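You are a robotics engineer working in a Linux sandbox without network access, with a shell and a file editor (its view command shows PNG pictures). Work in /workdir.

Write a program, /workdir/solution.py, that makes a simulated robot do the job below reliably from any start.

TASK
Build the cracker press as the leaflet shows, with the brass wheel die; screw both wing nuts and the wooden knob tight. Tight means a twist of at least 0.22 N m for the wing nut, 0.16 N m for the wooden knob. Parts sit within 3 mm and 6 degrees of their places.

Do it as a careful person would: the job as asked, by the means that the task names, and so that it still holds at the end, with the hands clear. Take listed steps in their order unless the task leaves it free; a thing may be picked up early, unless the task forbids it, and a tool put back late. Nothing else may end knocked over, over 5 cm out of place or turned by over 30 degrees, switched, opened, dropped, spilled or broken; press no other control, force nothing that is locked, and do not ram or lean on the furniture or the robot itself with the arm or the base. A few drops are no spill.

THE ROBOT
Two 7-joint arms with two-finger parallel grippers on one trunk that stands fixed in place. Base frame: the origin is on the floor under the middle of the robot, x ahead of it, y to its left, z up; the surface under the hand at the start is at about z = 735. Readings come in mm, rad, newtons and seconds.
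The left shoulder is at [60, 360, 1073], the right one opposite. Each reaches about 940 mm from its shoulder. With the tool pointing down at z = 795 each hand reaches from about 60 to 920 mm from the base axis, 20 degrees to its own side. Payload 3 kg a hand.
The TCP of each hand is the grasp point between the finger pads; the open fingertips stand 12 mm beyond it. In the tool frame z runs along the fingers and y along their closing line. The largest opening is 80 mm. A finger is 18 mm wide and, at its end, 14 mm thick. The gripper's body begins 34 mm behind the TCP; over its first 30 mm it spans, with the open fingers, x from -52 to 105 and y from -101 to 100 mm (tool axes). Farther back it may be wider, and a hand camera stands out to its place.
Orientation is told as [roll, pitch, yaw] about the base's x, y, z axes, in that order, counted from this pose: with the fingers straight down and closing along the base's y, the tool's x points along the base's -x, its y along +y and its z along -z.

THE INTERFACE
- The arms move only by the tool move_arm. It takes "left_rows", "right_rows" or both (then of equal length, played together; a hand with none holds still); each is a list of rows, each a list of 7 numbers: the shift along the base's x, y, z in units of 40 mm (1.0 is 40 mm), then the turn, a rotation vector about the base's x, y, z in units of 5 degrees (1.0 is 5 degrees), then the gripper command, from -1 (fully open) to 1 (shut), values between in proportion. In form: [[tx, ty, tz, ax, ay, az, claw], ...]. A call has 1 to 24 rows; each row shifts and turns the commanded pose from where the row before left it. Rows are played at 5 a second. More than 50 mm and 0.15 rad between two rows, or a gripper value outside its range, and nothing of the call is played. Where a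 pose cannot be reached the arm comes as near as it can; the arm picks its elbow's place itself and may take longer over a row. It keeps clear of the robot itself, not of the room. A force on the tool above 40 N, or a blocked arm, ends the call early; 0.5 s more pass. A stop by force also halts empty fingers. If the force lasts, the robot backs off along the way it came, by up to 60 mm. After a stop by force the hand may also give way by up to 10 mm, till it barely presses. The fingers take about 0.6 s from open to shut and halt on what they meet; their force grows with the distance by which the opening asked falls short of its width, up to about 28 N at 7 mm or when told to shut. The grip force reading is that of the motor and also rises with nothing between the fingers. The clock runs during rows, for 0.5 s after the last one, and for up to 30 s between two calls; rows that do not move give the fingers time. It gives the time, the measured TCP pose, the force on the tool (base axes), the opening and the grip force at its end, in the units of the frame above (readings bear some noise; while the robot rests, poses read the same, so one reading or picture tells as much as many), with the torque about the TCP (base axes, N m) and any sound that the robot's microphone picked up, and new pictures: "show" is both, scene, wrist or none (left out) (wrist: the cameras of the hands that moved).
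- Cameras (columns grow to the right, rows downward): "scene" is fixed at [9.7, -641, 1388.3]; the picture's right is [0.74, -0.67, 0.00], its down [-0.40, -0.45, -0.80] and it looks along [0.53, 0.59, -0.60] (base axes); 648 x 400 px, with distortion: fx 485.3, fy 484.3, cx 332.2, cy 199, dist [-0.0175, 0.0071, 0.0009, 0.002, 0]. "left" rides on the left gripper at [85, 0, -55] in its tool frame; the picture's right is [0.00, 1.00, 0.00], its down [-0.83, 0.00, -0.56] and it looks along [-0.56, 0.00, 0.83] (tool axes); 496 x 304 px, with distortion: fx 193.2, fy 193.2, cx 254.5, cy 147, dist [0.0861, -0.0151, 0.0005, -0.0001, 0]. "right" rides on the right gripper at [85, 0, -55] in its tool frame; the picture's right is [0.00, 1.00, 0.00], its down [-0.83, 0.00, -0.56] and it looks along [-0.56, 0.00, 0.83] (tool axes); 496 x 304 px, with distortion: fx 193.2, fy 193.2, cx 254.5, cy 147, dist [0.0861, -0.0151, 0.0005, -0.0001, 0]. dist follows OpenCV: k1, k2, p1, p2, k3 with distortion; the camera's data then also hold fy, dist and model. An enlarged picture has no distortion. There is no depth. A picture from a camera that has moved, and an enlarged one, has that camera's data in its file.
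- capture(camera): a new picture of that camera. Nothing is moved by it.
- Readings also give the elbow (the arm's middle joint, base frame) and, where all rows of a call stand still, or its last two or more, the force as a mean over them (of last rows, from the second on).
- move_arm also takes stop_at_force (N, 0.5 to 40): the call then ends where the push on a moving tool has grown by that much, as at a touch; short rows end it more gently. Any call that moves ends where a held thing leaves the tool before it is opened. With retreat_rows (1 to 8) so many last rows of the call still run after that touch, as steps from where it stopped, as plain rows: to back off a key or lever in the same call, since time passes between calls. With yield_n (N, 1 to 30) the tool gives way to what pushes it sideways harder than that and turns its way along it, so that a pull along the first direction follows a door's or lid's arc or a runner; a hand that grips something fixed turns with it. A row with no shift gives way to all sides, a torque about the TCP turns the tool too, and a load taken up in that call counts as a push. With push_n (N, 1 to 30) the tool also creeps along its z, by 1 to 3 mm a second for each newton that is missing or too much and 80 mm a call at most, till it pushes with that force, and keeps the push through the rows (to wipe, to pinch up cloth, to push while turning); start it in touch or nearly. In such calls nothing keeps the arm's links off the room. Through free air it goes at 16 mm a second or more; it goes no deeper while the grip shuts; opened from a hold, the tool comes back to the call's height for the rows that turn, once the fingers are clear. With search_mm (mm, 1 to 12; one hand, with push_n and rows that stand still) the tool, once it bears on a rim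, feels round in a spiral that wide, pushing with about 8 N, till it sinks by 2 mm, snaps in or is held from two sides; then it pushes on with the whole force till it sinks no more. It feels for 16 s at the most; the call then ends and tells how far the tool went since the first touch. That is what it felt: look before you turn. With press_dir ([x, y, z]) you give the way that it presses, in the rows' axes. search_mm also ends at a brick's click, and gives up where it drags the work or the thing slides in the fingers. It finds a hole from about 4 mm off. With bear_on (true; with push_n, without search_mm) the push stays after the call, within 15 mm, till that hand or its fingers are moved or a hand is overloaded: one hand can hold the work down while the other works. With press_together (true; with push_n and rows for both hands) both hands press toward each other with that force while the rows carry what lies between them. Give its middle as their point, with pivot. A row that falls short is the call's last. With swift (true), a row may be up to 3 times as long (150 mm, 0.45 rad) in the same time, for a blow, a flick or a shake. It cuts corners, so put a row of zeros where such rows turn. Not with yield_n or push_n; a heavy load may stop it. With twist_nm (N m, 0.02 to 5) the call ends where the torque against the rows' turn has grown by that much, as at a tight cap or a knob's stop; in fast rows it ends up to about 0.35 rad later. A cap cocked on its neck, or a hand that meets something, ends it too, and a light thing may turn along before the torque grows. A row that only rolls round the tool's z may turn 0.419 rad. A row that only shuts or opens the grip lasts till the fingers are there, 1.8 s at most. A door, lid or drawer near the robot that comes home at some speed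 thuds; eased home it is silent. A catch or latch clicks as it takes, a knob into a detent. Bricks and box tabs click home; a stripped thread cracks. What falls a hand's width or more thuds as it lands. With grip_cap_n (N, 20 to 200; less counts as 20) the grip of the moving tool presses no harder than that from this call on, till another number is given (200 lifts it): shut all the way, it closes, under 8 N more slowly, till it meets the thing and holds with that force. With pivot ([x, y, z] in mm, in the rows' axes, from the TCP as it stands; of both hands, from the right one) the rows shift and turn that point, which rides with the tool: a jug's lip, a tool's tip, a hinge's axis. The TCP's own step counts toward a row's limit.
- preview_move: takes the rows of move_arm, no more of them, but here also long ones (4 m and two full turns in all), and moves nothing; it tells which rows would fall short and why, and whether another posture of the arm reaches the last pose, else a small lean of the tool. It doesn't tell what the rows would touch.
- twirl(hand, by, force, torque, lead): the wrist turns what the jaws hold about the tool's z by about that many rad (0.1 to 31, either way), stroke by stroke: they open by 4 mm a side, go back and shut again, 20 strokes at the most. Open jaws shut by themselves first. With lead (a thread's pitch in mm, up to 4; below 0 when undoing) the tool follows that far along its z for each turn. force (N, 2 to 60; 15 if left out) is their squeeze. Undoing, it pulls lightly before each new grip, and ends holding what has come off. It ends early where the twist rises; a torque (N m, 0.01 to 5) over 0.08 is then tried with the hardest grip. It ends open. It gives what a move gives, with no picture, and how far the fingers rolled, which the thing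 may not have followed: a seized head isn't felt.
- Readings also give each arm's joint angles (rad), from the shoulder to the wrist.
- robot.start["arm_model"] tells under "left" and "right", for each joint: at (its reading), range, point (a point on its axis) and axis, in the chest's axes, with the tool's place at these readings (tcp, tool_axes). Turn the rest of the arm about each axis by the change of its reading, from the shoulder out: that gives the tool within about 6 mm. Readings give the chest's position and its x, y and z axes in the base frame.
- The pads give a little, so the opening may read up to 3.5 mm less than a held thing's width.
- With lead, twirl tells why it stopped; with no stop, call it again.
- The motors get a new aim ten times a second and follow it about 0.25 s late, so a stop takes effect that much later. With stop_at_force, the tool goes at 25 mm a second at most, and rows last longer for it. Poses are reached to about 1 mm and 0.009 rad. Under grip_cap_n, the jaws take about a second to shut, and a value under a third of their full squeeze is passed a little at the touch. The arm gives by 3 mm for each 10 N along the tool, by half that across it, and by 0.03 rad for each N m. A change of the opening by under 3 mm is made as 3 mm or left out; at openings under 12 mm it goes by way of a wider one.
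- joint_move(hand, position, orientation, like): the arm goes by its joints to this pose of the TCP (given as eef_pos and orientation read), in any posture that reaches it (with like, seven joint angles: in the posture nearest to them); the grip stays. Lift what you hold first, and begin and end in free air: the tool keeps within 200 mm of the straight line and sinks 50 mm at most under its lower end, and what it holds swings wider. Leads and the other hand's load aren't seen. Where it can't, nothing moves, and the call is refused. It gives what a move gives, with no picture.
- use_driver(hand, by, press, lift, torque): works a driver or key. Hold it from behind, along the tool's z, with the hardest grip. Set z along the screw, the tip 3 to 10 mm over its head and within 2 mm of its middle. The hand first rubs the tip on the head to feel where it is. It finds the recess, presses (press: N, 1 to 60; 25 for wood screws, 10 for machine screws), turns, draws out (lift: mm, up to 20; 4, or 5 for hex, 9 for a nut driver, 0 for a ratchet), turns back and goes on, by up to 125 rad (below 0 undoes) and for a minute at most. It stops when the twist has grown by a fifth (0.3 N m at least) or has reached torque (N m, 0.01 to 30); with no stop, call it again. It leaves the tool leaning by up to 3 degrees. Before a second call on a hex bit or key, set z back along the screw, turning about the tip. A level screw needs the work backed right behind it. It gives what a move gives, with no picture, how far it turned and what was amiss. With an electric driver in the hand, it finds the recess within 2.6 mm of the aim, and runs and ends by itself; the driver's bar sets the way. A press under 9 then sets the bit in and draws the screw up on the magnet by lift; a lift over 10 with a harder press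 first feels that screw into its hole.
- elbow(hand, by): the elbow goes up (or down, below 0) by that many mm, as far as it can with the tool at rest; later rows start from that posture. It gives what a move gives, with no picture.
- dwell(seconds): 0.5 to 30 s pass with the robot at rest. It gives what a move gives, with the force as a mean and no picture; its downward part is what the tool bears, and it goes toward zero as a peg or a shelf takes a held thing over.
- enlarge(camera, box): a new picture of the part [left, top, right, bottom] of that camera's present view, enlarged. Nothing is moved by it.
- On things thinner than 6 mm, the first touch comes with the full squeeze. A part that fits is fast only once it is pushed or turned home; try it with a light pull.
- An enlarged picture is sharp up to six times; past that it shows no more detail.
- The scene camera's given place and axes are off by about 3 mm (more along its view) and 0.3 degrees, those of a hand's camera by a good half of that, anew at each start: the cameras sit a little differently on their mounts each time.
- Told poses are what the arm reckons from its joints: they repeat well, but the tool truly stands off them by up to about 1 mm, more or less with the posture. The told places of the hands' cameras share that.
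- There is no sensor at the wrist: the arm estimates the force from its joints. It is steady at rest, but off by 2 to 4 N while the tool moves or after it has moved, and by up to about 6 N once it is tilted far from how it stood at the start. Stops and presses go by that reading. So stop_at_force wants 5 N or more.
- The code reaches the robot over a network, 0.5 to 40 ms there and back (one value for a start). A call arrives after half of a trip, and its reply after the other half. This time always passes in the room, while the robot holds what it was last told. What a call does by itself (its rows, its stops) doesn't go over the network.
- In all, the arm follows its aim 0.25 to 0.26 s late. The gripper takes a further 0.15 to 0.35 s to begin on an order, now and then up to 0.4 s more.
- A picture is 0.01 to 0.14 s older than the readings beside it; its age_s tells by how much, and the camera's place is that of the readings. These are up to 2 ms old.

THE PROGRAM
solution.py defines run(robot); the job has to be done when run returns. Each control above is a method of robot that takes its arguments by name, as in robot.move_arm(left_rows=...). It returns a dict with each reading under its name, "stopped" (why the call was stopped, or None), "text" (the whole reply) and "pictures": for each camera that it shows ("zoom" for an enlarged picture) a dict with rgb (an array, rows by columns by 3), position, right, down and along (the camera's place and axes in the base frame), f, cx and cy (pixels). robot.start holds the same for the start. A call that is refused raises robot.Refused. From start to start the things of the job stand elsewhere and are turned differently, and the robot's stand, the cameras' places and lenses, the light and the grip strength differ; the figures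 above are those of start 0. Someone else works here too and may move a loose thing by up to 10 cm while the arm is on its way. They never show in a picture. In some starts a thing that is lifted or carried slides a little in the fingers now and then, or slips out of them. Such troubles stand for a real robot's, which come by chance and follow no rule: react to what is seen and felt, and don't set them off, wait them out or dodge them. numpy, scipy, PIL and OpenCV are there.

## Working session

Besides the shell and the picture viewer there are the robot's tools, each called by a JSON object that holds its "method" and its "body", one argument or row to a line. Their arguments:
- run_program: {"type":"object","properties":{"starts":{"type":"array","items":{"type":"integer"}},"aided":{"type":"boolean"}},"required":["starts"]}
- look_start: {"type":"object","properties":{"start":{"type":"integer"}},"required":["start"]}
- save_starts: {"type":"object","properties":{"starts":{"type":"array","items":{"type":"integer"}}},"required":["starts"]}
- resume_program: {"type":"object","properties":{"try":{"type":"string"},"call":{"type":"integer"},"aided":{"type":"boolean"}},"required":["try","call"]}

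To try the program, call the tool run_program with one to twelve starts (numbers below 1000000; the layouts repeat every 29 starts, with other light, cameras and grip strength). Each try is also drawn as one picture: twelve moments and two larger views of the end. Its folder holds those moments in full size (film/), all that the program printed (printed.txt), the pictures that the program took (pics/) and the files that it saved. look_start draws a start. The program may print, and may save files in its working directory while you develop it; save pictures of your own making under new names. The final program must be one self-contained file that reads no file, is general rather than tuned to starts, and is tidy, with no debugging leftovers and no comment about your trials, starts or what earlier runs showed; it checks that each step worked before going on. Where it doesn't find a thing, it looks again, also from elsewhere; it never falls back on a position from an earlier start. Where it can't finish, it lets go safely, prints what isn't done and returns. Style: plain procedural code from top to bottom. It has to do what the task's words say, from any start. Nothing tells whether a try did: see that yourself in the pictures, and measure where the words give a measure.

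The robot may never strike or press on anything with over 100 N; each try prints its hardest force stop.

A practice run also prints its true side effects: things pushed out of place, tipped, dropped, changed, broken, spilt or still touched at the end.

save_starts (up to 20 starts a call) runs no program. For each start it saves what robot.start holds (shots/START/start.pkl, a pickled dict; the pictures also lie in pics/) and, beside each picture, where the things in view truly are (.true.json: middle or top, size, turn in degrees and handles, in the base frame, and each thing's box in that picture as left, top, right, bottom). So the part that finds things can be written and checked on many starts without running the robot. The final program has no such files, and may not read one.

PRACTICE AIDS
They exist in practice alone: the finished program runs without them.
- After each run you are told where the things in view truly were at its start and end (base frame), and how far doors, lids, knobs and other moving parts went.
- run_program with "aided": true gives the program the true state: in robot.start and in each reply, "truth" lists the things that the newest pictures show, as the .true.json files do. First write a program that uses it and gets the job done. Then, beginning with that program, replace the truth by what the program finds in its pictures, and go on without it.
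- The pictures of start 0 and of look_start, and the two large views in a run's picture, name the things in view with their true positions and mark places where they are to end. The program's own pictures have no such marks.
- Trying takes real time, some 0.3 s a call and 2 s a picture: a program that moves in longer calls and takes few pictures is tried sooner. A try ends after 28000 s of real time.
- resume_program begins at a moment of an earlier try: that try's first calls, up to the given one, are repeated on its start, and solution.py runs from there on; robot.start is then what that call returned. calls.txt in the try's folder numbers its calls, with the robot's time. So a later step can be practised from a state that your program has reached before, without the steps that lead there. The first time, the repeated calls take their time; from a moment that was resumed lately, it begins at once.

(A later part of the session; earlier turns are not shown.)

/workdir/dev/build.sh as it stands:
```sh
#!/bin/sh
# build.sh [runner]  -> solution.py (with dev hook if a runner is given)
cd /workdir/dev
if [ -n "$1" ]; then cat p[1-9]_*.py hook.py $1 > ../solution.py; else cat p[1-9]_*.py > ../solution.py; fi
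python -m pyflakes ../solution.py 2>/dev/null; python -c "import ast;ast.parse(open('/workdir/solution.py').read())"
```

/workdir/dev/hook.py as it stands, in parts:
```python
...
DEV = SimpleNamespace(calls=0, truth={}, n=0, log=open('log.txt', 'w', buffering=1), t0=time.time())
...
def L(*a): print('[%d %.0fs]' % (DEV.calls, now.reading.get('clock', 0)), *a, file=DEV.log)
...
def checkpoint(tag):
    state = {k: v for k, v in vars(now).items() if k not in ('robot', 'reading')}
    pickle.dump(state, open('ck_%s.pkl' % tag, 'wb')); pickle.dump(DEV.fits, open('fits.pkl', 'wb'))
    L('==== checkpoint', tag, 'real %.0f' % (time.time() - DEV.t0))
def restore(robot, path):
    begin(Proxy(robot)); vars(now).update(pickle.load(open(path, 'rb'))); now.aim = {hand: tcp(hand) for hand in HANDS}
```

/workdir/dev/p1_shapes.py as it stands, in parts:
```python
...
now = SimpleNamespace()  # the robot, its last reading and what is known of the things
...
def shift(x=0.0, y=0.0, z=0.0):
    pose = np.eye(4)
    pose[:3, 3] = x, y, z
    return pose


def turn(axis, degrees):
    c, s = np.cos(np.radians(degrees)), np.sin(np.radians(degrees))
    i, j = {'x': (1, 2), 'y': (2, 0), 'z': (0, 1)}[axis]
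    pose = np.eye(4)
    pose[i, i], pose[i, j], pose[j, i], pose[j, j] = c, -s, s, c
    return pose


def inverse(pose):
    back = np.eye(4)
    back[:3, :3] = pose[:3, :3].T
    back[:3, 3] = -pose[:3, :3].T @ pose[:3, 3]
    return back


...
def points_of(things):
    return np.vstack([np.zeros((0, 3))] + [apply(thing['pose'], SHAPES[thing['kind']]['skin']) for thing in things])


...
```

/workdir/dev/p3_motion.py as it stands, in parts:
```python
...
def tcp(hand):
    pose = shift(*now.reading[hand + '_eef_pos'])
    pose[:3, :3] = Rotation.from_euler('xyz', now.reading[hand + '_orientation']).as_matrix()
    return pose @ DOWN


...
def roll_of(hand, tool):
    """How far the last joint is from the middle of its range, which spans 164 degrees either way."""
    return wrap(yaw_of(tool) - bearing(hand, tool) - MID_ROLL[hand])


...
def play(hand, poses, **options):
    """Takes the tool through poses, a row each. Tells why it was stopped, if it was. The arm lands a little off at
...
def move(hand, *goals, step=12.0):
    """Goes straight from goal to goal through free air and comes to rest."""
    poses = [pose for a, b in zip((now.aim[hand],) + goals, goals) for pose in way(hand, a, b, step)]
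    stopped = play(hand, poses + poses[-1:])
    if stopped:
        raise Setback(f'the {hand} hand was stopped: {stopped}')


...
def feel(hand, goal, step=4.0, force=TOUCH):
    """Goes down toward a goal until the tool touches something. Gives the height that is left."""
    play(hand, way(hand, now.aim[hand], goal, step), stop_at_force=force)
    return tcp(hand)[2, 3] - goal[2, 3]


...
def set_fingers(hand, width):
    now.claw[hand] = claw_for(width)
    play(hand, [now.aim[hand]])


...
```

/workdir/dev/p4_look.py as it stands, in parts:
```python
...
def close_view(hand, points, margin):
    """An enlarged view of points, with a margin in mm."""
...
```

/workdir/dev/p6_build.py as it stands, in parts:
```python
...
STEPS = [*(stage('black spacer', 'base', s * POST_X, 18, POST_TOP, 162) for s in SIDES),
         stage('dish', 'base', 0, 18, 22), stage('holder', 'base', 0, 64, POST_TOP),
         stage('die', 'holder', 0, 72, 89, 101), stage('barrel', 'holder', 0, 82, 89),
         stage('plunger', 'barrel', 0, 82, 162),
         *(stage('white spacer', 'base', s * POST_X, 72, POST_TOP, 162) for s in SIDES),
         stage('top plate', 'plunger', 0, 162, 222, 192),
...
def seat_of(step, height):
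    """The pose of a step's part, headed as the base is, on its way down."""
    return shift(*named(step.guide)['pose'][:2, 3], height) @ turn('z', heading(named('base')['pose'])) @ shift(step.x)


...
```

```bash
cd /workdir && cat runs/017_start0/printed.txt; cut -c1-190 runs/017_start0/log.txt | tail -62; tail -3 runs/017_start0/calls.txt | cut -c1-200
```

```text
[1 347s]    mv r 14 (460.4 -429.2 1030.0 y-0.1 t0.0) w29.3 F [ 1.7 -1.4 -1.1] Mz0.07 q7 -15   
[2 351s]    mv l 14 (703.3 222.2 914.6 y-84.7 t4.3) w65.3 F [-0.3  1.2 -0.7] Mz0.24 q7 -70   
[3 351s] fit#0 top plate [1] (702.7 224.4 743.4 h96.6 t9.2) moved [ 2.3 -0.4 -1.3] s0.84 err [-0.3  0.3 -1.7] yaw -83 tilt 15
[4 354s]    mv l 9 (705.5 223.8 799.8 y-83.3 t9.3) w65.3 F [ 0.5  1.5 -0.3] Mz0.25 q7 -67   
[5 354s] fit#1 top plate [1, 2] (702.9 224.1 744.3 h96.5 t13.5) moved [-0.2 -0.1  1. ] s0.81 err [ 0.3  0.  -0.8] yaw -83 tilt 15
[5 354s] fit#2 top plate [2] (702.9 224.2 744.6 h96.5 t14.6) moved [ 0.1 -0.   0.3] s0.96 err [ 0.4  0.1 -0.6] yaw -83 tilt 15
[6 355s]    mv l 3 (706.1 224.2 779.9 y-83.1 t13.3) w65.3 F [0.4 1.  0.2] Mz0.32 q7 -67   
[7 356s]    mv l 4 (707.2 223.5 760.9 y-82.6 t13.4) w65.3 F [-0.1  0.4  0.9] Mz0.27 q7 -67 {'stop_at_force': 7.0}  
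[8 358s]    mv l 1 (707.2 223.6 760.6 y-82.6 t13.4) w52.1 F [0.3 0.5 0.9] Mz0.28 q7 -67   
[9 359s]    mv l 5 (706.7 224.5 790.4 y-82.6 t13.4) w52.1 F [-0.2  0.3 -3. ] Mz0.17 q7 -67   
[10 363s]    mv l 18 (505.7 5.2 993.7 y-157.7 t0.4) w52.1 F [ 0.3  1.5 -3.2] Mz0.27 q7 -114   
[11 363s] fit#3 base [3] (538.8 -71.0 735.2 h21.9 t0.0) moved [1.  0.5 0. ] s0.82 err [0.8 1.  0.7] yaw -158 tilt 0
[11 363s] fit#4 base [3] (538.7 -71.1 735.0 h21.9 t0.0) moved [-0.  -0.1  0. ] s0.82 err [0.7 0.9 0.5] yaw -158 tilt 0
[13 365s]    mv l 7 (570.5 -152.5 993.2 y-157.7 t0.2) w52.1 F [-0.2  2.4 -2.3] Mz0.23 q7 -102   
[14 365s] fit#5 base [3, 4, 5] (538.8 -71.3 735.1 h22.0 t0.0) moved [ 0.9  0.3 -0.1] s0.73 err [0.8 0.7 0.6] yaw -158 tilt 0
[14 365s] fit#6 base [3, 4, 5] (538.8 -71.3 735.0 h22.0 t0.0) moved [-0. -0.  0.] s0.73 err [0.8 0.7 0.5] yaw -158 tilt 0
[16 365s] fit#7 top plate [5, 7] (570.6 -152.2 976.8 h22.1 t0.6) moved [-0.1 -0.2 -0.4] s0.91 err [-0.4 -0.3 -0.2] yaw -158 tilt 1
[16 365s] fit#8 base [3, 4, 5, 6] (538.9 -71.3 735.1 h22.3 t0.1) moved [ 0.9  0.5 -0.1] s0.72 err [0.8 0.5 0.6] yaw -158 tilt 0
[16 365s] fit#9 plunger [3, 4, 5, 6] (539.1 -73.3 817.0 h111.9 t0.0) moved [ 0.5 -0.7 -0. ] s0.61 err [ 0.1 -0.3 -0. ] yaw -67 tilt 0
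[17 368s]    mv l 10 (539.0 -73.7 986.0 y-157.7 t0.2) w52.1 F [ 0.2  1.1 -3.1] Mz0.22 q7 -105   
[18 368s] fit#10 plunger [3, 4, 5, 6, 8] (539.0 -73.3 817.0 h111.4 t0.0) moved [-0.1  0.   0. ] s0.40 err [ 0.1 -0.3  0. ] yaw -67 tilt 0
[19 369s]    mv l 2 (539.2 -74.0 978.7 y-157.7 t0.2) w52.1 F [ 0.3  1.6 -2.8] Mz0.21 q7 -105   
[20 372s]    mv l 11 (538.7 -73.2 947.2 y-157.6 t0.3) w52.1 F [ 0.8  1.2 -2.6] Mz0.35 q7 -104 {'stop_at_force': 12}  
[21 373s]    mv l 2 (539.0 -72.1 948.0 y-157.6 t0.3) w52.1 F [ 0.7  0.9 -3.4] Mz0.37 q7 -104   
[22 375s]    mv l 9 (538.5 -72.2 927.0 y-157.6 t0.3) w52.1 F [ 1.3  2.3 -3.1] Mz0.10 q7 -103 {'stop_at_force': 12}  
[23 376s]    mv l 1 (538.6 -72.1 927.4 y-157.6 t0.2) w64.1 F [ 1.4  2.4 -1. ] Mz0.17 q7 -103   
[24 378s]    mv l 5 (538.6 -71.7 977.2 y-157.6 t0.2) w64.1 F [ 0.9  0.8 -1.2] Mz0.24 q7 -105   
[25 378s] fit#11 top plate [9] (538.6 -72.3 896.7 h22.1 t0.2) moved [-0.   1.2 -0.3] s0.92 err [-0.3 -0.2 -0.3] yaw -158 tilt 0
[25 378s] ==== checkpoint 9 real 601
[26 383s]    mv l 24 (459.2 429.7 1030.5 y0.1 t0.3) w64.1 F [ 0.9  1.6 -1.2] Mz0.36 q7 -13   
[27 387s]    mv r 15 (478.1 -356.6 911.4 y90.1 t0.3) w29.3 F [ 1.  -0.9  1.4] Mz0.16 q7 -91   
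[28 387s] fit#12 nut [10] (476.2 -356.5 740.5 h89.8 t0.0) moved [ 0.8  0.2 -0.5] s0.65 err [ 0.2  0.5 -0. ] yaw -89 tilt 0
[28 387s] fit#13 nut [10] (476.2 -356.7 741.0 h89.9 t0.0) moved [-0.2  0.  -0. ] s0.64 err [0.2 0.3 0.5] yaw -89 tilt 0
[28 387s] fit#14 ring [10] (477.6 -437.2 740.2 h0.0 t0.0) moved [ 0.1  0.3 -0.8] s0.96 err [ 0.6 -0.2 -0.8] yaw -89 tilt 0
[28 387s] fit#15 ring [10] (477.6 -437.2 741.0 h0.0 t0.0) moved [-0. -0. -0.] s0.96 err [ 0.6 -0.2 -0. ] yaw -89 tilt 0
[29 389s]    mv r 8 (477.5 -356.4 800.3 y90.0 t0.2) w29.3 F [ 1.2 -0.6 -0.7] Mz0.20 q7 -84   
[30 389s] fit#16 nut [10, 11] (475.8 -356.9 741.6 h90.9 t0.0) moved [0.5 0.6 0.6] s0.71 err [-0.2  0.1  1.1] yaw -89 tilt 0
[30 389s] fit#17 nut [10, 11] (475.8 -356.4 741.0 h90.9 t0.0) moved [ 0.4 -0.   0. ] s0.71 err [-0.2  0.6  0.5] yaw -89 tilt 0
[30 389s] fit#18 nut [11] (475.7 -356.3 741.1 h91.2 t0.0) moved [0.2 0.1 0.1] s0.82 err [-0.3  0.7  0.6] yaw -89 tilt 0
[30 389s] fit#19 nut [11] (475.8 -356.2 741.0 h91.1 t0.0) moved [ 0.1 -0.   0. ] s0.82 err [-0.2  0.8  0.5] yaw -89 tilt 0
[31 390s]    mv r 3 (476.3 -356.7 779.4 y90.9 t0.2) w29.3 F [-0.2 -0.2  1.3] Mz0.07 q7 -84   
[32 392s]    mv r 5 (476.3 -356.6 758.5 y90.9 t0.2) w29.3 F [ 1.4 -0.6  1.5] Mz0.33 q7 -83 {'stop_at_force': 7.0}  
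[33 393s]    mv r 1 (476.4 -356.6 758.5 y90.9 t0.2) w16.1 F [ 1.7 -0.3  1.1] Mz0.34 q7 -83   
[34 394s]    mv r 5 (476.1 -356.2 788.4 y90.8 t0.2) w16.1 F [ 1.9  0.5 -1.3] Mz0.13 q7 -84   
[34 394s] ==== checkpoint fetched real 619
[35 398s]    mv r 16 (482.2 -58.2 983.0 y97.2 t0.2) w16.1 F [ 1.  -1.2 -1.2] Mz-0.06 q7 -61   
[36 398s] fit#20 base [12] (538.3 -72.0 735.3 h22.2 t0.0) moved [-0.6 -0.3  0.1] s0.76 err [ 0.3 -0.   0.8] yaw -158 tilt 0
[36 398s] fit#21 base [12] (538.3 -72.0 735.1 h22.2 t0.0) moved [0.  0.  0.1] s0.77 err [0.3 0.  0.6] yaw -158 tilt 0
[38 402s]    mv r 12 (519.7 -79.5 990.7 y22.2 t0.3) w16.1 F [ 0.7 -1.8 -0.2] Mz0.12 q7 11   
[39 402s] fit#22 base [12, 13, 14] (538.3 -71.9 735.5 h22.0 t0.0) moved [-0.5 -0.2  0.4] s0.79 err [0.3 0.1 1. ] yaw -158 tilt 0
[39 402s] fit#23 base [12, 13, 14] (538.3 -71.8 735.1 h22.0 t0.0) moved [0.  0.1 0.1] s0.79 err [0.3 0.2 0.6] yaw -158 tilt 0
[41 402s] fit#24 nut [14, 16] (520.3 -79.2 973.2 h22.1 t1.2) moved [-0.6 -0.   0.1] s0.84 err [ 0.6  0.9 -0.3] yaw -158 tilt 0
[41 402s] fit#25 base [12, 13, 14, 15] (538.3 -71.6 735.3 h22.0 t0.0) moved [-0.4 -0.   0.2] s0.80 err [0.3 0.4 0.8] yaw -158 tilt 0
[42 404s]    mv r 8 (485.6 -92.6 955.8 y22.2 t0.2) w16.1 F [ 1.4 -1.6  0.6] Mz0.25 q7 11   
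[43 404s] fit#26 base [12, 13, 14, 15, 17] (538.5 -71.9 735.3 h22.0 t0.1) moved [ 0.3 -0.2  0.2] s0.74 err [0.3 0.2 0.8] yaw -158 tilt 0
[44 405s]    mv r 2 (485.6 -92.4 948.3 y22.2 t0.2) w16.1 F [ 1.5 -0.4 -1. ] Mz0.09 q7 12   
[44 405s] ==== checkpoint lined real 638
274 404.0 s move_arm
275 404.0 s enlarge
276 405.1 s move_arm
```

```bash
cd /workdir/dev && cat > r2.py <<'E'
def roll(hand, degrees, **options):
    count = int(abs(degrees) / 23) + 1
    return play(hand, [now.aim[hand] @ turn('z', degrees * (k + 1) / count) for k in range(count)], **options)
def tn(kind='wing nut'):
    now.robot.capture(camera='scene')
    L([(t['centre'], t['yaw'], t['tilt']) for t in DEV.truth if t['name'] in (kind, 'press base')])
def run(robot):
    restore(robot, '/workdir/runs/017_start0/ck_lined.pkl')
    try:
        hand, = now.held; step = STEPS[10]; thing = now.held[hand]
        spin = turn('z', 145)
        over = seat_of(step, step.entry + 5) @ spin @ inverse(thing['in hand'])
        move(hand, shift(z=8) @ over); move(hand, over); tn()
        L('roll', roll_of(hand, tcp(hand)))
        feel(hand, shift(z=-12) @ over, 1.5, 6); tn()
        checkpoint('touch')
        roll(hand, 180, push_n=6, twist_nm=0.3); tn()
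        now.held.clear()
        for k in range(5):
            set_fingers(hand, 46); roll(hand, -180); set_fingers(hand, 0); tn()
            roll(hand, 180, twist_nm=0.3, **(dict(push_n=6) if k < 2 else {})); tn()
        checkpoint('some')
        close_view(hand, points_of([thing]), 20)
        set_fingers(hand, 46); roll(hand, -180)
        now.reading = now.robot.twirl(hand=hand, by=6.3, lead=1.25, torque=0.3); tn()
    except Exception:
        traceback.print_exc(file=sys.stdout); checkpoint('fail')
E
./build.sh r2.py
```

```text
(no output)
```

{"method": "resume_program", "body": {
  "try": "017_start0",
  "call": 276,
  "aided": true
}}

```text
start 0: the program ran to its end; ended at 479 s after 42 calls; force stops 0; side effects: none; picture: runs/018_start0/film.png
truly, at the start (base frame, mm): press base middle [538.0, -72.0, 830.0], turned -158.0 degrees; steel drip dish middle [539.0, 108.0, 750.0], turned -73.0 degrees; short black spacer middle [433.0, 117.0, 764.0], turned 180.0 degrees; long white spacer middle [598.0, 104.0, 786.0], turned -94.0 degrees; short black spacer middle [481.0, 228.0, 764.0], turned -152.0 degrees; long white spacer middle [658.0, 100.0, 786.0], turned -94.0 degrees; die holder middle [542.0, 229.0, 761.0], turned -94.0 degrees; red top plate middle [704.0, 224.0, 751.0], turned -83.0 degrees; brass wheel die middle [554.0, -361.0, 752.0], turned -89.0 degrees; press barrel middle [652.0, -284.0, 781.0], turned -89.0 degrees; plunger middle [622.0, -368.0, 811.0], turned -112.0 degrees; blue stop ring middle [477.0, -437.0, 748.0], turned -89.0 degrees; wing nut middle [515.0, -459.0, 749.0], turned 98.0 degrees; wing nut middle [476.0, -357.0, 751.0], turned -89.0 degrees; wooden knob middle [585.0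, -447.0, 761.0], turned 83.0 degrees; press parts tray middle [559.0, 193.0, 747.0], turned -94.0 degrees
truly, at the end (base frame, mm): press base middle [538.0, -72.0, 830.0], turned -158.0 degrees; steel drip dish middle [539.0, -71.0, 762.0], turned -56.0 degrees; short black spacer middle [486.0, -93.0, 776.0], turned 174.0 degrees; long white spacer middle [486.0, -93.0, 852.0], turned -142.0 degrees; short black spacer middle [589.0, -51.0, 776.0], turned 154.0 degrees; long white spacer middle [590.0, -51.0, 852.0], turned -112.0 degrees; die holder middle [538.0, -72.0, 811.0], turned -158.0 degrees; red top plate middle [539.0, -72.0, 903.0], turned -158.0 degrees; press barrel middle [538.0, -73.0, 857.0], turned -67.0 degrees; plunger middle [539.0, -73.0, 887.0], turned -68.0 degrees; blue stop ring middle [477.0, -437.0, 748.0], turned -89.0 degrees; wing nut middle [515.0, -457.0, 749.0], turned 98.0 degrees; wing nut middle [486.0, -93.0, 923.0], turned 134.0 degrees; wooden knob middle [585.0, -447.0, 761.0], turned 83.0 degrees; steel ribbon die middle [552.0, -283.0, 752.0], turned -89.0 degrees; press fittings tray middle [574.0, -360.0, 741.0], turned -89.0 degrees
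```

```bash
cd /workdir && cat runs/018_start0/printed.txt; cut -c1-330 runs/018_start0/log.txt | tail -62
```

```text
[1 410s]    mv r 21 (487.7 -92.9 955.9 y166.9 t0.3) w16.1 F [ 1.3 -0.5  0.9] Mz0.06 q7 -133   
[2 411s]    mv r 2 (487.4 -92.8 948.9 y167.4 t0.3) w16.1 F [ 1.8 -0.5  0.1] Mz0.23 q7 -134   
[3 411s] [([538.0, -72.0, 830.0], -158.0, 0), ([515.0, -457.0, 749.0], 98.0, 90), ([488.0, -93.0, 942.0], -13.0, 0)]
[3 411s] roll 90.34767175280462
[4 413s]    mv r 9 (486.9 -92.8 941.8 y167.4 t0.3) w16.1 F [0.7 0.1 0. ] Mz0.28 q7 -133 {'stop_at_force': 6} STOP the force on the tool changed by as much as was asked; the commanded p 
[5 413s] [([538.0, -72.0, 830.0], -158.0, 0), ([515.0, -457.0, 749.0], 98.0, 90), ([487.0, -93.0, 935.0], -13.0, 0)]
[5 413s] ==== checkpoint touch real 72
[6 416s]    mv r 8 (486.6 -92.7 933.4 y-13.1 t0.7) w16.1 F [-4.8 -2.1  6.5] Mz0.18 q7 48 {'push_n': 6, 'twist_nm': 0.3}  
[7 416s] [([538.0, -72.0, 830.0], -158.0, 0), ([515.0, -457.0, 749.0], 98.0, 90), ([486.0, -93.0, 927.0], 168.0, 0)]
[8 417s]    mv r 1 (486.6 -92.8 933.4 y-13.3 t0.7) w46.1 F [ 1.8 -1.2  0.4] Mz0.26 q7 48   
[9 419s]    mv r 8 (487.5 -93.1 931.3 y167.6 t0.7) w46.1 F [0.8 0.2 0.7] Mz0.05 q7 -132   
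[10 421s]    mv r 1 (487.7 -93.3 931.3 y167.1 t0.7) w16.1 F [-0.2 -1.6 -0.1] Mz0.04 q7 -131   
[11 421s] [([538.0, -72.0, 830.0], -158.0, 0), ([515.0, -457.0, 749.0], 98.0, 90), ([486.0, -93.0, 927.0], 168.0, 0)]
[12 424s]    mv r 8 (485.0 -92.6 930.6 y-12.9 t0.5) w16.1 F [-10.3  -4.4   6.5] Mz0.17 q7 47 {'twist_nm': 0.3, 'push_n': 6}  
[13 424s] [([538.0, -72.0, 830.0], -158.0, 0), ([515.0, -457.0, 749.0], 98.0, 90), ([486.0, -93.0, 926.0], -10.0, 0)]
[14 426s]    mv r 1 (485.0 -92.6 930.7 y-13.0 t0.6) w46.1 F [-1.  -1.9  0.7] Mz0.19 q7 47   
[15 428s]    mv r 8 (487.9 -92.7 928.8 y167.8 t0.4) w46.1 F [-0.2 -0.1 -1.4] Mz0.13 q7 -133   
[16 430s]    mv r 1 (487.9 -93.0 928.6 y167.3 t0.4) w16.3 F [ 0.1 -0.7 -1.9] Mz0.10 q7 -132   
[17 430s] [([538.0, -72.0, 830.0], -158.0, 0), ([515.0, -457.0, 749.0], 98.0, 90), ([486.0, -93.0, 926.0], -10.0, 0)]
[18 432s]    mv r 8 (486.1 -92.9 927.9 y-13.0 t0.5) w16.1 F [-5.9 -3.2  6.1] Mz0.11 q7 47 {'twist_nm': 0.3, 'push_n': 6}  
[19 432s] [([538.0, -72.0, 830.0], -158.0, 0), ([515.0, -457.0, 749.0], 98.0, 90), ([486.0, -93.0, 926.0], 179.0, 0)]
[20 434s]    mv r 1 (486.1 -92.9 927.9 y-13.0 t0.3) w45.8 F [ 0.2 -1.2  0.6] Mz0.06 q7 47   
[21 436s]    mv r 8 (487.6 -93.1 926.2 y167.4 t0.3) w45.8 F [ 1.3  0.9 -1.2] Mz0.15 q7 -132   
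[22 438s]    mv r 1 (487.4 -93.1 926.2 y166.9 t0.3) w16.1 F [ 1.1 -0.9 -1.5] Mz0.08 q7 -132   
[23 438s] [([538.0, -72.0, 830.0], -158.0, 0), ([515.0, -457.0, 749.0], 98.0, 90), ([486.0, -93.0, 926.0], 180.0, 0)]
[24 440s]    mv r 8 (485.4 -92.5 925.7 y-13.0 t0.3) w16.1 F [-5.5  0.   1.5] Mz0.15 q7 47 {'twist_nm': 0.3}  
[25 440s] [([538.0, -72.0, 830.0], -158.0, 0), ([515.0, -457.0, 749.0], 98.0, 90), ([486.0, -93.0, 925.0], 1.0, 0)]
[26 441s]    mv r 1 (485.4 -92.5 925.7 y-13.2 t0.3) w46.1 F [ 0.8 -1.   1.1] Mz0.19 q7 47   
[27 443s]    mv r 8 (487.3 -92.6 926.4 y167.5 t0.3) w46.1 F [ 1.5 -0.2  0.2] Mz0.07 q7 -133   
[28 445s]    mv r 1 (487.4 -93.0 926.6 y167.2 t0.3) w16.1 F [ 1.5 -0.8 -0.4] Mz0.12 q7 -132   
[29 445s] [([538.0, -72.0, 830.0], -158.0, 0), ([515.0, -457.0, 749.0], 98.0, 90), ([486.0, -93.0, 925.0], 1.0, 0)]
[30 447s]    mv r 8 (485.4 -92.6 926.0 y-13.0 t0.4) w16.1 F [-3.7 -1.2  0.8] Mz0.04 q7 47 {'twist_nm': 0.3}  
[31 447s] [([538.0, -72.0, 830.0], -158.0, 0), ([515.0, -457.0, 749.0], 98.0, 90), ([486.0, -93.0, 924.0], -179.0, 0)]
[32 449s]    mv r 1 (485.4 -92.6 926.0 y-13.0 t0.4) w46.1 F [ 2.4 -1.9  0.1] Mz0.14 q7 47   
[33 451s]    mv r 8 (487.7 -92.5 926.2 y167.4 t0.5) w46.1 F [ 0.4 -1.7  1. ] Mz0.01 q7 -132   
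[34 453s]    mv r 1 (487.5 -93.0 926.0 y167.3 t0.5) w15.8 F [ 0.3 -1.4  0.8] Mz0.05 q7 -132   
[35 453s] [([538.0, -72.0, 830.0], -158.0, 0), ([515.0, -457.0, 749.0], 98.0, 90), ([486.0, -93.0, 924.0], -178.0, 0)]
[36 455s]    mv r 8 (485.6 -92.6 925.6 y-12.8 t0.6) w15.8 F [-5.8  0.5 -0.7] Mz0.16 q7 46 {'twist_nm': 0.3}  
[37 455s] [([538.0, -72.0, 830.0], -158.0, 0), ([515.0, -457.0, 749.0], 98.0, 90), ([486.0, -93.0, 924.0], 2.0, 0)]
[37 455s] ==== checkpoint some real 198
[39 457s]    mv r 1 (485.6 -92.5 925.6 y-13.0 t0.6) w45.8 F [ 0.1  0.1 -0.9] Mz0.11 q7 47   
[40 459s]    mv r 8 (488.0 -92.9 926.3 y167.7 t0.6) w45.8 F [ 1.1 -2.4 -0.1] Mz0.13 q7 -133   
[41 479s]    twirl r 0 (486.6 -92.7 925.2 y-14.1 t0.6) w26.4 F [ 0.6 -1.5 -0.5] Mz0.15 q7 47 {'by': 6.3, 'lead': 1.25, 'torque': 0.3}  
[41 479s] 
[42 479s] [([538.0, -72.0, 830.0], -158.0, 0), ([515.0, -457.0, 749.0], 98.0, 90), ([486.0, -93.0, 923.0], 134.0, 0)]
```

```bash
cd /workdir/dev && cat > r2.py <<'E'
def roll(hand, degrees, per=23, **options):
    count = int(abs(degrees) / per) + 1
    return play(hand, [now.aim[hand] @ turn('z', degrees * (k + 1) / count) for k in range(count)], **options)
def tn(kind='wing nut'):
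    now.robot.capture(camera='scene')
    L([(t['centre'], t['yaw'], t['tilt']) for t in DEV.truth if t['name'] in (kind, 'press base') and t['centre'][2] > 800])
def run(robot):
    restore(robot, '/workdir/runs/018_start0/ck_some.pkl')
    try:
        hand = 'right'
        for k in range(9):
            set_fingers(hand, 46); roll(hand, -180); set_fingers(hand, 0)
            checkpoint('s%d' % k)
            if k < 5: st = roll(hand, 180, twist_nm=0.3)
            else: st = roll(hand, 180, 7.6, twist_nm=0.25)
            tn()
            if st: break
        checkpoint('stop')
        L(now.reading['text'])
        for k in range(10):
            roll(hand, 2); now.reading = now.robot.dwell(seconds=0.5); tn()
    except Exception:
        traceback.print_exc(file=sys.stdout); checkpoint('fail')
E
./build.sh r2.py
```

```text
(no output)
```

{"method": "resume_program", "body": {
  "try": "018_start0",
  "call": 313,
  "aided": true
}}

```text
start 0: the program ran to its end; ended at 480 s after 35 calls; force stops 0; side effects: cp nut1 is still touched; picture: runs/019_start0/film.png
truly, at the start (base frame, mm): press base middle [538.0, -72.0, 830.0], turned -158.0 degrees; steel drip dish middle [539.0, 108.0, 750.0], turned -73.0 degrees; short black spacer middle [433.0, 117.0, 764.0], turned 180.0 degrees; long white spacer middle [598.0, 104.0, 786.0], turned -94.0 degrees; short black spacer middle [481.0, 228.0, 764.0], turned -152.0 degrees; long white spacer middle [658.0, 100.0, 786.0], turned -94.0 degrees; die holder middle [542.0, 229.0, 761.0], turned -94.0 degrees; red top plate middle [704.0, 224.0, 751.0], turned -83.0 degrees; brass wheel die middle [554.0, -361.0, 752.0], turned -89.0 degrees; press barrel middle [652.0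, -284.0, 781.0], turned -89.0 degrees; plunger middle [622.0, -368.0, 811.0], turned -112.0 degrees; blue stop ring middle [477.0, -437.0, 748.0], turned -89.0 degrees; wing nut middle [515.0, -459.0, 749.0], turned 98.0 degrees; wing nut middle [476.0, -357.0, 751.0], turned -89.0 degrees; wooden knob middle [585.0, -447.0, 761.0], turned 83.0 degrees; press parts tray middle [559.0, 193.0, 747.0], turned -94.0 degrees
truly, at the end (base frame, mm): press base middle [538.0, -72.0, 830.0], turned -158.0 degrees; steel drip dish middle [539.0, -72.0, 762.0], turned -56.0 degrees; short black spacer middle [486.0, -93.0, 776.0], turned 174.0 degrees; long white spacer middle [486.0, -93.0, 852.0], turned -142.0 degrees; short black spacer middle [589.0, -51.0, 776.0], turned 154.0 degrees; long white spacer middle [590.0, -51.0, 852.0], turned -112.0 degrees; die holder middle [538.0, -72.0, 811.0], turned -158.0 degrees; red top plate middle [539.0, -72.0, 903.0], turned -158.0 degrees; press barrel middle [538.0, -73.0, 857.0], turned -67.0 degrees; plunger middle [539.0, -73.0, 887.0], turned -67.0 degrees; blue stop ring middle [477.0, -437.0, 748.0], turned -89.0 degrees; wing nut middle [515.0, -457.0, 749.0], turned 98.0 degrees; wing nut middle [486.0, -93.0, 923.0], turned -113.0 degrees; wooden knob middle [585.0, -447.0, 761.0], turned 83.0 degrees; steel ribbon die middle [552.0, -283.0, 752.0], turned -89.0 degrees; press fittings tray middle [574.0, -360.0, 741.0], turned -89.0 degrees
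```

```bash
cd /workdir && cat runs/019_start0/printed.txt; grep -v "w4[56]" runs/019_start0/log.txt | grep -v "mv r 1 .*y16" | grep -v "s\] $" | cut -c1-200 | tail -72
```

```text
[3 461s] ==== checkpoint s0 real 130
[4 463s]    mv r 8 (486.0 -94.0 926.0 y72.4 t0.5) w15.8 F [ 1.7 -0.8 -1.8] Mz0.17 q7 -39 {'twist_nm': 0.3} STOP the torque grew by the amount asked; the commanded pose is now the mea 
[5 463s] [([538.0, -72.0, 830.0], -158.0, 0), ([486.0, -93.0, 923.0], -93.0, 0)]
[5 463s] ==== checkpoint stop real 139
[5 463s] clock: 462.9
left_eef_pos: [459.1, 429.5, 1030.2]
left_orientation: [-0.002, -0.003, 0.0]
left_ft_force: [0.4, 1.1, -1.2]
left_moment: [-0.08, -0.02, 0.29]
left_gripper_width: 64.1
left_finger_force: 0.1
left_joint angles: [-0.293, -0.387, 0.117, 2.587, 0.059, 0.939, -0.22]
left_elbow: [21.0, 338.0, 1397.2]
right_eef_pos: [486.0, -94.0, 926.0]
right_orientation: [0.007, 0.004, 1.264]
right_ft_force: [1.7, -0.8, -1.8]
right_moment: [0.07, 0.0, 0.17]
right_gripper_width: 15.8
right_finger_force: 27.8
right_joint angles: [0.229, 0.094, 0.326, 2.372, -0.042, 0.688, -0.677]
right_elbow: [159.1, -310.0, 1380.0]
right joints allow a turn about the tool's z of: [2.793, -2.967]
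chest position: [-0.0, 0.1, 1072.8]
chest axes: [[1.0, 0.0, 0.0], [0.0, 1.0, 0.0], [0.0, 0.0, 1.0]]
stopped in row 5 (right hand): the torque grew by the amount asked; the commanded pose is now the measured one
[6 464s]    mv r 1 (486.0 -94.0 926.0 y70.4 t0.4) w15.8 F [ 0.7 -0.1 -1.6] Mz0.10 q7 -37   
[7 465s]    dwell r 0 (486.0 -94.0 926.0 y70.5 t0.4) w15.8 F [ 0.8 -0.2 -1.4] Mz0.11 q7 -37 {'seconds': 0.5}  
[8 465s] [([538.0, -72.0, 830.0], -158.0, 0), ([486.0, -93.0, 923.0], -95.0, 0)]
[9 465s]    mv r 1 (486.0 -94.0 926.0 y68.3 t0.4) w15.8 F [ 1.   0.3 -1.6] Mz0.12 q7 -35   
[10 466s]    dwell r 0 (486.0 -94.0 926.0 y68.3 t0.4) w15.8 F [ 1.   0.2 -1.6] Mz0.13 q7 -35 {'seconds': 0.5}  
[11 466s] [([538.0, -72.0, 830.0], -158.0, 0), ([486.0, -93.0, 923.0], -97.0, 0)]
[12 467s]    mv r 1 (485.9 -93.9 926.0 y66.3 t0.4) w15.8 F [ 0.8 -0.4 -1.6] Mz0.07 q7 -33   
[13 468s]    dwell r 0 (485.9 -93.9 926.0 y66.3 t0.4) w15.8 F [ 0.7 -0.4 -1.8] Mz0.07 q7 -33 {'seconds': 0.5}  
[14 468s] [([538.0, -72.0, 830.0], -158.0, 0), ([486.0, -93.0, 923.0], -99.0, 0)]
[15 469s]    mv r 1 (485.9 -93.9 926.0 y64.6 t0.5) w15.8 F [ 0.7 -1.4 -2.3] Mz0.05 q7 -31   
[16 470s]    dwell r 0 (485.9 -93.9 926.0 y64.6 t0.5) w15.8 F [ 0.7 -1.1 -2.2] Mz0.07 q7 -31 {'seconds': 0.5}  
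[17 470s] [([538.0, -72.0, 830.0], -158.0, 0), ([486.0, -93.0, 923.0], -100.0, 0)]
[18 470s]    mv r 1 (485.8 -93.9 926.0 y62.4 t0.4) w15.8 F [ 0.8 -0.9 -2.4] Mz0.05 q7 -29   
[19 472s]    dwell r 0 (485.8 -93.9 926.0 y62.4 t0.4) w15.8 F [ 0.8 -0.7 -2.4] Mz0.01 q7 -29 {'seconds': 0.5}  
[20 472s] [([538.0, -72.0, 830.0], -158.0, 0), ([486.0, -93.0, 923.0], -103.0, 0)]
[21 472s]    mv r 1 (485.8 -93.9 926.0 y60.5 t0.5) w15.8 F [ 1.1 -1.2 -2.5] Mz0.17 q7 -27   
[22 473s]    dwell r 0 (485.8 -93.9 926.0 y60.5 t0.5) w15.8 F [ 1.  -1.  -2.6] Mz0.18 q7 -27 {'seconds': 0.5}  
[23 473s] [([538.0, -72.0, 830.0], -158.0, 0), ([486.0, -93.0, 923.0], -104.0, 0)]
[24 474s]    mv r 1 (485.8 -93.9 925.9 y58.4 t0.4) w15.8 F [ 1.7 -0.3 -3.3] Mz0.09 q7 -25   
[25 475s]    dwell r 0 (485.8 -93.9 925.9 y58.4 t0.4) w15.8 F [ 1.7 -0.3 -3. ] Mz0.12 q7 -25 {'seconds': 0.5}  
[26 475s] [([538.0, -72.0, 830.0], -158.0, 0), ([486.0, -93.0, 923.0], -107.0, 0)]
[27 476s]    mv r 1 (485.7 -93.8 925.9 y56.2 t0.5) w15.8 F [ 1.3 -0.8 -2.5] Mz0.05 q7 -23   
[28 477s]    dwell r 0 (485.7 -93.8 925.9 y56.2 t0.5) w15.8 F [ 1.2 -0.6 -2.5] Mz0.05 q7 -23 {'seconds': 0.5}  
[29 477s] [([538.0, -72.0, 830.0], -158.0, 0), ([486.0, -93.0, 923.0], -109.0, 0)]
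[30 477s]    mv r 1 (485.7 -93.8 925.9 y54.4 t0.4) w15.8 F [ 0.5 -0.3 -3.5] Mz0.08 q7 -21   
[31 478s]    dwell r 0 (485.7 -93.8 925.9 y54.4 t0.4) w15.8 F [ 0.6 -0.2 -3.3] Mz0.09 q7 -21 {'seconds': 0.5}  
[32 478s] [([538.0, -72.0, 830.0], -158.0, 0), ([486.0, -93.0, 923.0], -111.0, 0)]
[33 479s]    mv r 1 (485.7 -93.8 925.9 y52.4 t0.4) w15.8 F [ 0.7 -0.1 -2.8] Mz0.14 q7 -19   
[34 480s]    dwell r 0 (485.7 -93.8 925.9 y52.4 t0.4) w15.8 F [ 0.7 -0.3 -2.8] Mz0.15 q7 -19 {'seconds': 0.5}  
[35 480s] [([538.0, -72.0, 830.0], -158.0, 0), ([486.0, -93.0, 923.0], -113.0, 0)]
```

```bash
cd /workdir/dev && python - <<'E'
s=open('r2.py').read()
s=s[:s.index("        for k in range(9)")]+'''        for k in range(9):
            set_fingers(hand, 46); roll(hand, -180); set_fingers(hand, 0)
            checkpoint('s%d' % k)
            if k < 5: st = roll(hand, 180)
            else: st = roll(hand, 180, 7.6, twist_nm=0.3)
            tn()
            if st: break
        checkpoint('stop')
        for k in range(12):
            roll(hand, 2); tn()
        set_fingers(hand, 46); tn()
    except Exception:
        traceback.print_exc(file=sys.stdout); checkpoint('fail')
'''
open('r2.py','w').write(s)
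E
./build.sh r2.py
```

```text
(no output)
```

{"method": "resume_program", "body": {
  "try": "018_start0",
  "call": 313,
  "aided": true
}}

```text
start 0: the program ran to its end; ended at 524 s after 61 calls; force stops 0; side effects: none; picture: runs/020_start0/film.png
truly, at the start (base frame, mm): press base middle [538.0, -72.0, 830.0], turned -158.0 degrees; steel drip dish middle [539.0, 108.0, 750.0], turned -73.0 degrees; short black spacer middle [433.0, 117.0, 764.0], turned 180.0 degrees; long white spacer middle [598.0, 104.0, 786.0], turned -94.0 degrees; short black spacer middle [481.0, 228.0, 764.0], turned -152.0 degrees; long white spacer middle [658.0, 100.0, 786.0], turned -94.0 degrees; die holder middle [542.0, 229.0, 761.0], turned -94.0 degrees; red top plate middle [704.0, 224.0, 751.0], turned -83.0 degrees; brass wheel die middle [554.0, -361.0, 752.0], turned -89.0 degrees; press barrel middle [652.0, -284.0, 781.0], turned -89.0 degrees; plunger middle [622.0, -368.0, 811.0], turned -112.0 degrees; blue stop ring middle [477.0, -437.0, 748.0], turned -89.0 degrees; wing nut middle [515.0, -459.0, 749.0], turned 98.0 degrees; wing nut middle [476.0, -357.0, 751.0], turned -89.0 degrees; wooden knob middle [585.0, -447.0, 761.0], turned 83.0 degrees; press parts tray middle [559.0, 193.0, 747.0], turned -94.0 degrees
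truly, at the end (base frame, mm): press base middle [538.0, -72.0, 830.0], turned -158.0 degrees; steel drip dish middle [538.0, -72.0, 762.0], turned -56.0 degrees; short black spacer middle [486.0, -93.0, 776.0], turned 174.0 degrees; long white spacer middle [486.0, -93.0, 852.0], turned -142.0 degrees; short black spacer middle [589.0, -51.0, 776.0], turned 154.0 degrees; long white spacer middle [590.0, -51.0, 852.0], turned -112.0 degrees; die holder middle [538.0, -72.0, 811.0], turned -158.0 degrees; red top plate middle [539.0, -72.0, 903.0], turned -158.0 degrees; press barrel middle [538.0, -73.0, 857.0], turned -67.0 degrees; plunger middle [539.0, -73.0, 887.0], turned -68.0 degrees; blue stop ring middle [477.0, -437.0, 748.0], turned -89.0 degrees; wing nut middle [515.0, -457.0, 749.0], turned 98.0 degrees; wing nut middle [486.0, -93.0, 920.0], turned -121.0 degrees; wooden knob middle [585.0, -447.0, 761.0], turned 83.0 degrees; steel ribbon die middle [552.0, -283.0, 752.0], turned -89.0 degrees; press fittings tray middle [574.0, -360.0, 741.0], turned -89.0 degrees
```

```bash
cd /workdir && cat runs/020_start0/printed.txt; grep -v "w4[56]" runs/020_start0/log.txt | grep -v "mv r 1 .*y16" | grep -v "s\] $" | cut -c1-170 | tail -52
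```

```text
[3 461s] ==== checkpoint s0 real 10
[4 463s]    mv r 8 (485.4 -92.6 925.6 y-12.9 t0.8) w15.8 F [-3.4 -0.1 -1.5] Mz0.12 q7 47   
[5 463s] [([538.0, -72.0, 830.0], -158.0, 0), ([486.0, -93.0, 923.0], -177.0, 0)]
[8 468s] ==== checkpoint s1 real 28
[9 470s]    mv r 8 (485.5 -92.6 925.8 y-13.0 t0.8) w15.8 F [-5.5 -0.8 -0.2] Mz0.14 q7 47   
[10 470s] [([538.0, -72.0, 830.0], -158.0, 0), ([486.0, -93.0, 922.0], 3.0, 0)]
[13 476s] ==== checkpoint s2 real 46
[14 478s]    mv r 8 (485.2 -92.6 925.4 y-12.9 t1.0) w15.8 F [-5.6 -2.2  0.3] Mz0.20 q7 47   
[15 478s] [([538.0, -72.0, 830.0], -158.0, 0), ([486.0, -93.0, 922.0], -177.0, 0)]
[18 483s] ==== checkpoint s3 real 65
[19 485s]    mv r 8 (485.4 -92.5 925.6 y-13.0 t1.0) w15.8 F [-4.5  0.2 -0.5] Mz0.06 q7 46   
[20 485s] [([538.0, -72.0, 830.0], -158.0, 0), ([486.0, -93.0, 921.0], 3.0, 0)]
[23 490s] ==== checkpoint s4 real 85
[24 493s]    mv r 8 (485.3 -92.6 926.0 y-13.1 t1.4) w15.8 F [-5.2 -1.3  1.3] Mz0.24 q7 46   
[25 493s] [([538.0, -72.0, 830.0], -158.0, 0), ([486.0, -93.0, 921.0], -177.0, 0)]
[28 498s] ==== checkpoint s5 real 102
[29 504s]    mv r 24 (485.6 -92.5 925.5 y-13.0 t1.2) w15.8 F [-5.3 -1.3 -2.3] Mz0.13 q7 46 {'twist_nm': 0.3}  
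[30 504s] [([538.0, -72.0, 830.0], -158.0, 0), ([486.0, -93.0, 920.0], 3.0, 0)]
[33 509s] ==== checkpoint s6 real 137
[34 514s]    mv r 24 (486.8 -92.6 926.3 y46.3 t1.1) w16.3 F [ 1.6 -0.2 -0.3] Mz0.07 q7 -13 {'twist_nm': 0.3} STOP the torque grew by the amount asked; the commanded pose 
[35 514s] [([538.0, -72.0, 830.0], -158.0, 0), ([486.0, -93.0, 920.0], -103.0, 0)]
[35 514s] ==== checkpoint stop real 155
[36 514s]    mv r 1 (486.7 -92.7 926.3 y45.0 t1.0) w16.3 F [ 0.5 -2.1  0.2] Mz0.25 q7 -11   
[37 514s] [([538.0, -72.0, 830.0], -158.0, 0), ([486.0, -93.0, 920.0], -103.0, 0)]
[38 515s]    mv r 1 (486.6 -92.8 926.3 y43.2 t1.0) w16.3 F [ 0.3 -2.3  0.1] Mz0.47 q7 -10   
[39 515s] [([538.0, -72.0, 830.0], -158.0, 0), ([486.0, -93.0, 920.0], -103.0, 0)]
[40 516s]    mv r 1 (486.6 -92.8 926.3 y41.3 t1.0) w16.3 F [ 0.7 -1.1 -0.5] Mz0.52 q7 -8   
[41 516s] [([538.0, -72.0, 830.0], -158.0, 0), ([486.0, -93.0, 920.0], -105.0, 0)]
[42 517s]    mv r 1 (486.6 -92.8 926.3 y39.0 t0.8) w16.3 F [ 2.8 -0.6 -0.2] Mz0.50 q7 -5   
[43 517s] [([538.0, -72.0, 830.0], -158.0, 0), ([486.0, -93.0, 920.0], -107.0, 0)]
[44 518s]    mv r 1 (486.6 -92.8 926.3 y37.4 t0.8) w16.3 F [ 2.  -0.5  0.2] Mz0.50 q7 -4   
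[45 518s] [([538.0, -72.0, 830.0], -158.0, 0), ([486.0, -93.0, 920.0], -108.0, 0)]
[46 518s]    mv r 1 (486.5 -92.8 926.3 y35.4 t0.7) w16.3 F [-0.9 -2.   1.3] Mz0.47 q7 -2   
[47 518s] [([538.0, -72.0, 830.0], -158.0, 0), ([486.0, -93.0, 920.0], -110.0, 0)]
[48 519s]    mv r 1 (486.6 -92.8 926.3 y33.3 t1.1) w16.3 F [ 1.7 -0.2  0.3] Mz0.60 q7 0   
[49 519s] [([538.0, -72.0, 830.0], -158.0, 0), ([486.0, -93.0, 920.0], -112.0, 0)]
[50 520s]    mv r 1 (486.5 -92.8 926.3 y31.3 t0.8) w16.3 F [ 3.2  0.9 -0.4] Mz0.71 q7 2   
[51 520s] [([538.0, -72.0, 830.0], -158.0, 0), ([486.0, -93.0, 920.0], -114.0, 0)]
[52 520s]    mv r 1 (486.5 -92.8 926.3 y29.5 t0.8) w16.3 F [ 2.7 -0.1 -0.6] Mz0.61 q7 4   
[53 520s] [([538.0, -72.0, 830.0], -158.0, 0), ([486.0, -93.0, 920.0], -116.0, 0)]
[54 521s]    mv r 1 (486.5 -92.8 926.3 y27.6 t0.9) w16.3 F [ 1.2 -2.1 -0.1] Mz0.74 q7 6   
[55 521s] [([538.0, -72.0, 830.0], -158.0, 0), ([486.0, -93.0, 920.0], -117.0, 0)]
[56 522s]    mv r 1 (486.5 -92.8 926.3 y25.6 t0.8) w16.6 F [ 2.8 -0.1 -0.6] Mz0.90 q7 8   
[57 522s] [([538.0, -72.0, 830.0], -158.0, 0), ([486.0, -93.0, 920.0], -119.0, 0)]
[58 522s]    mv r 1 (486.5 -92.8 926.3 y23.8 t0.8) w16.6 F [ 1.  -1.4  0.7] Mz0.70 q7 10   
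[59 522s] [([538.0, -72.0, 830.0], -158.0, 0), ([486.0, -93.0, 920.0], -121.0, 0)]
[61 524s] [([538.0, -72.0, 830.0], -158.0, 0), ([486.0, -93.0, 920.0], -121.0, 0)]
```

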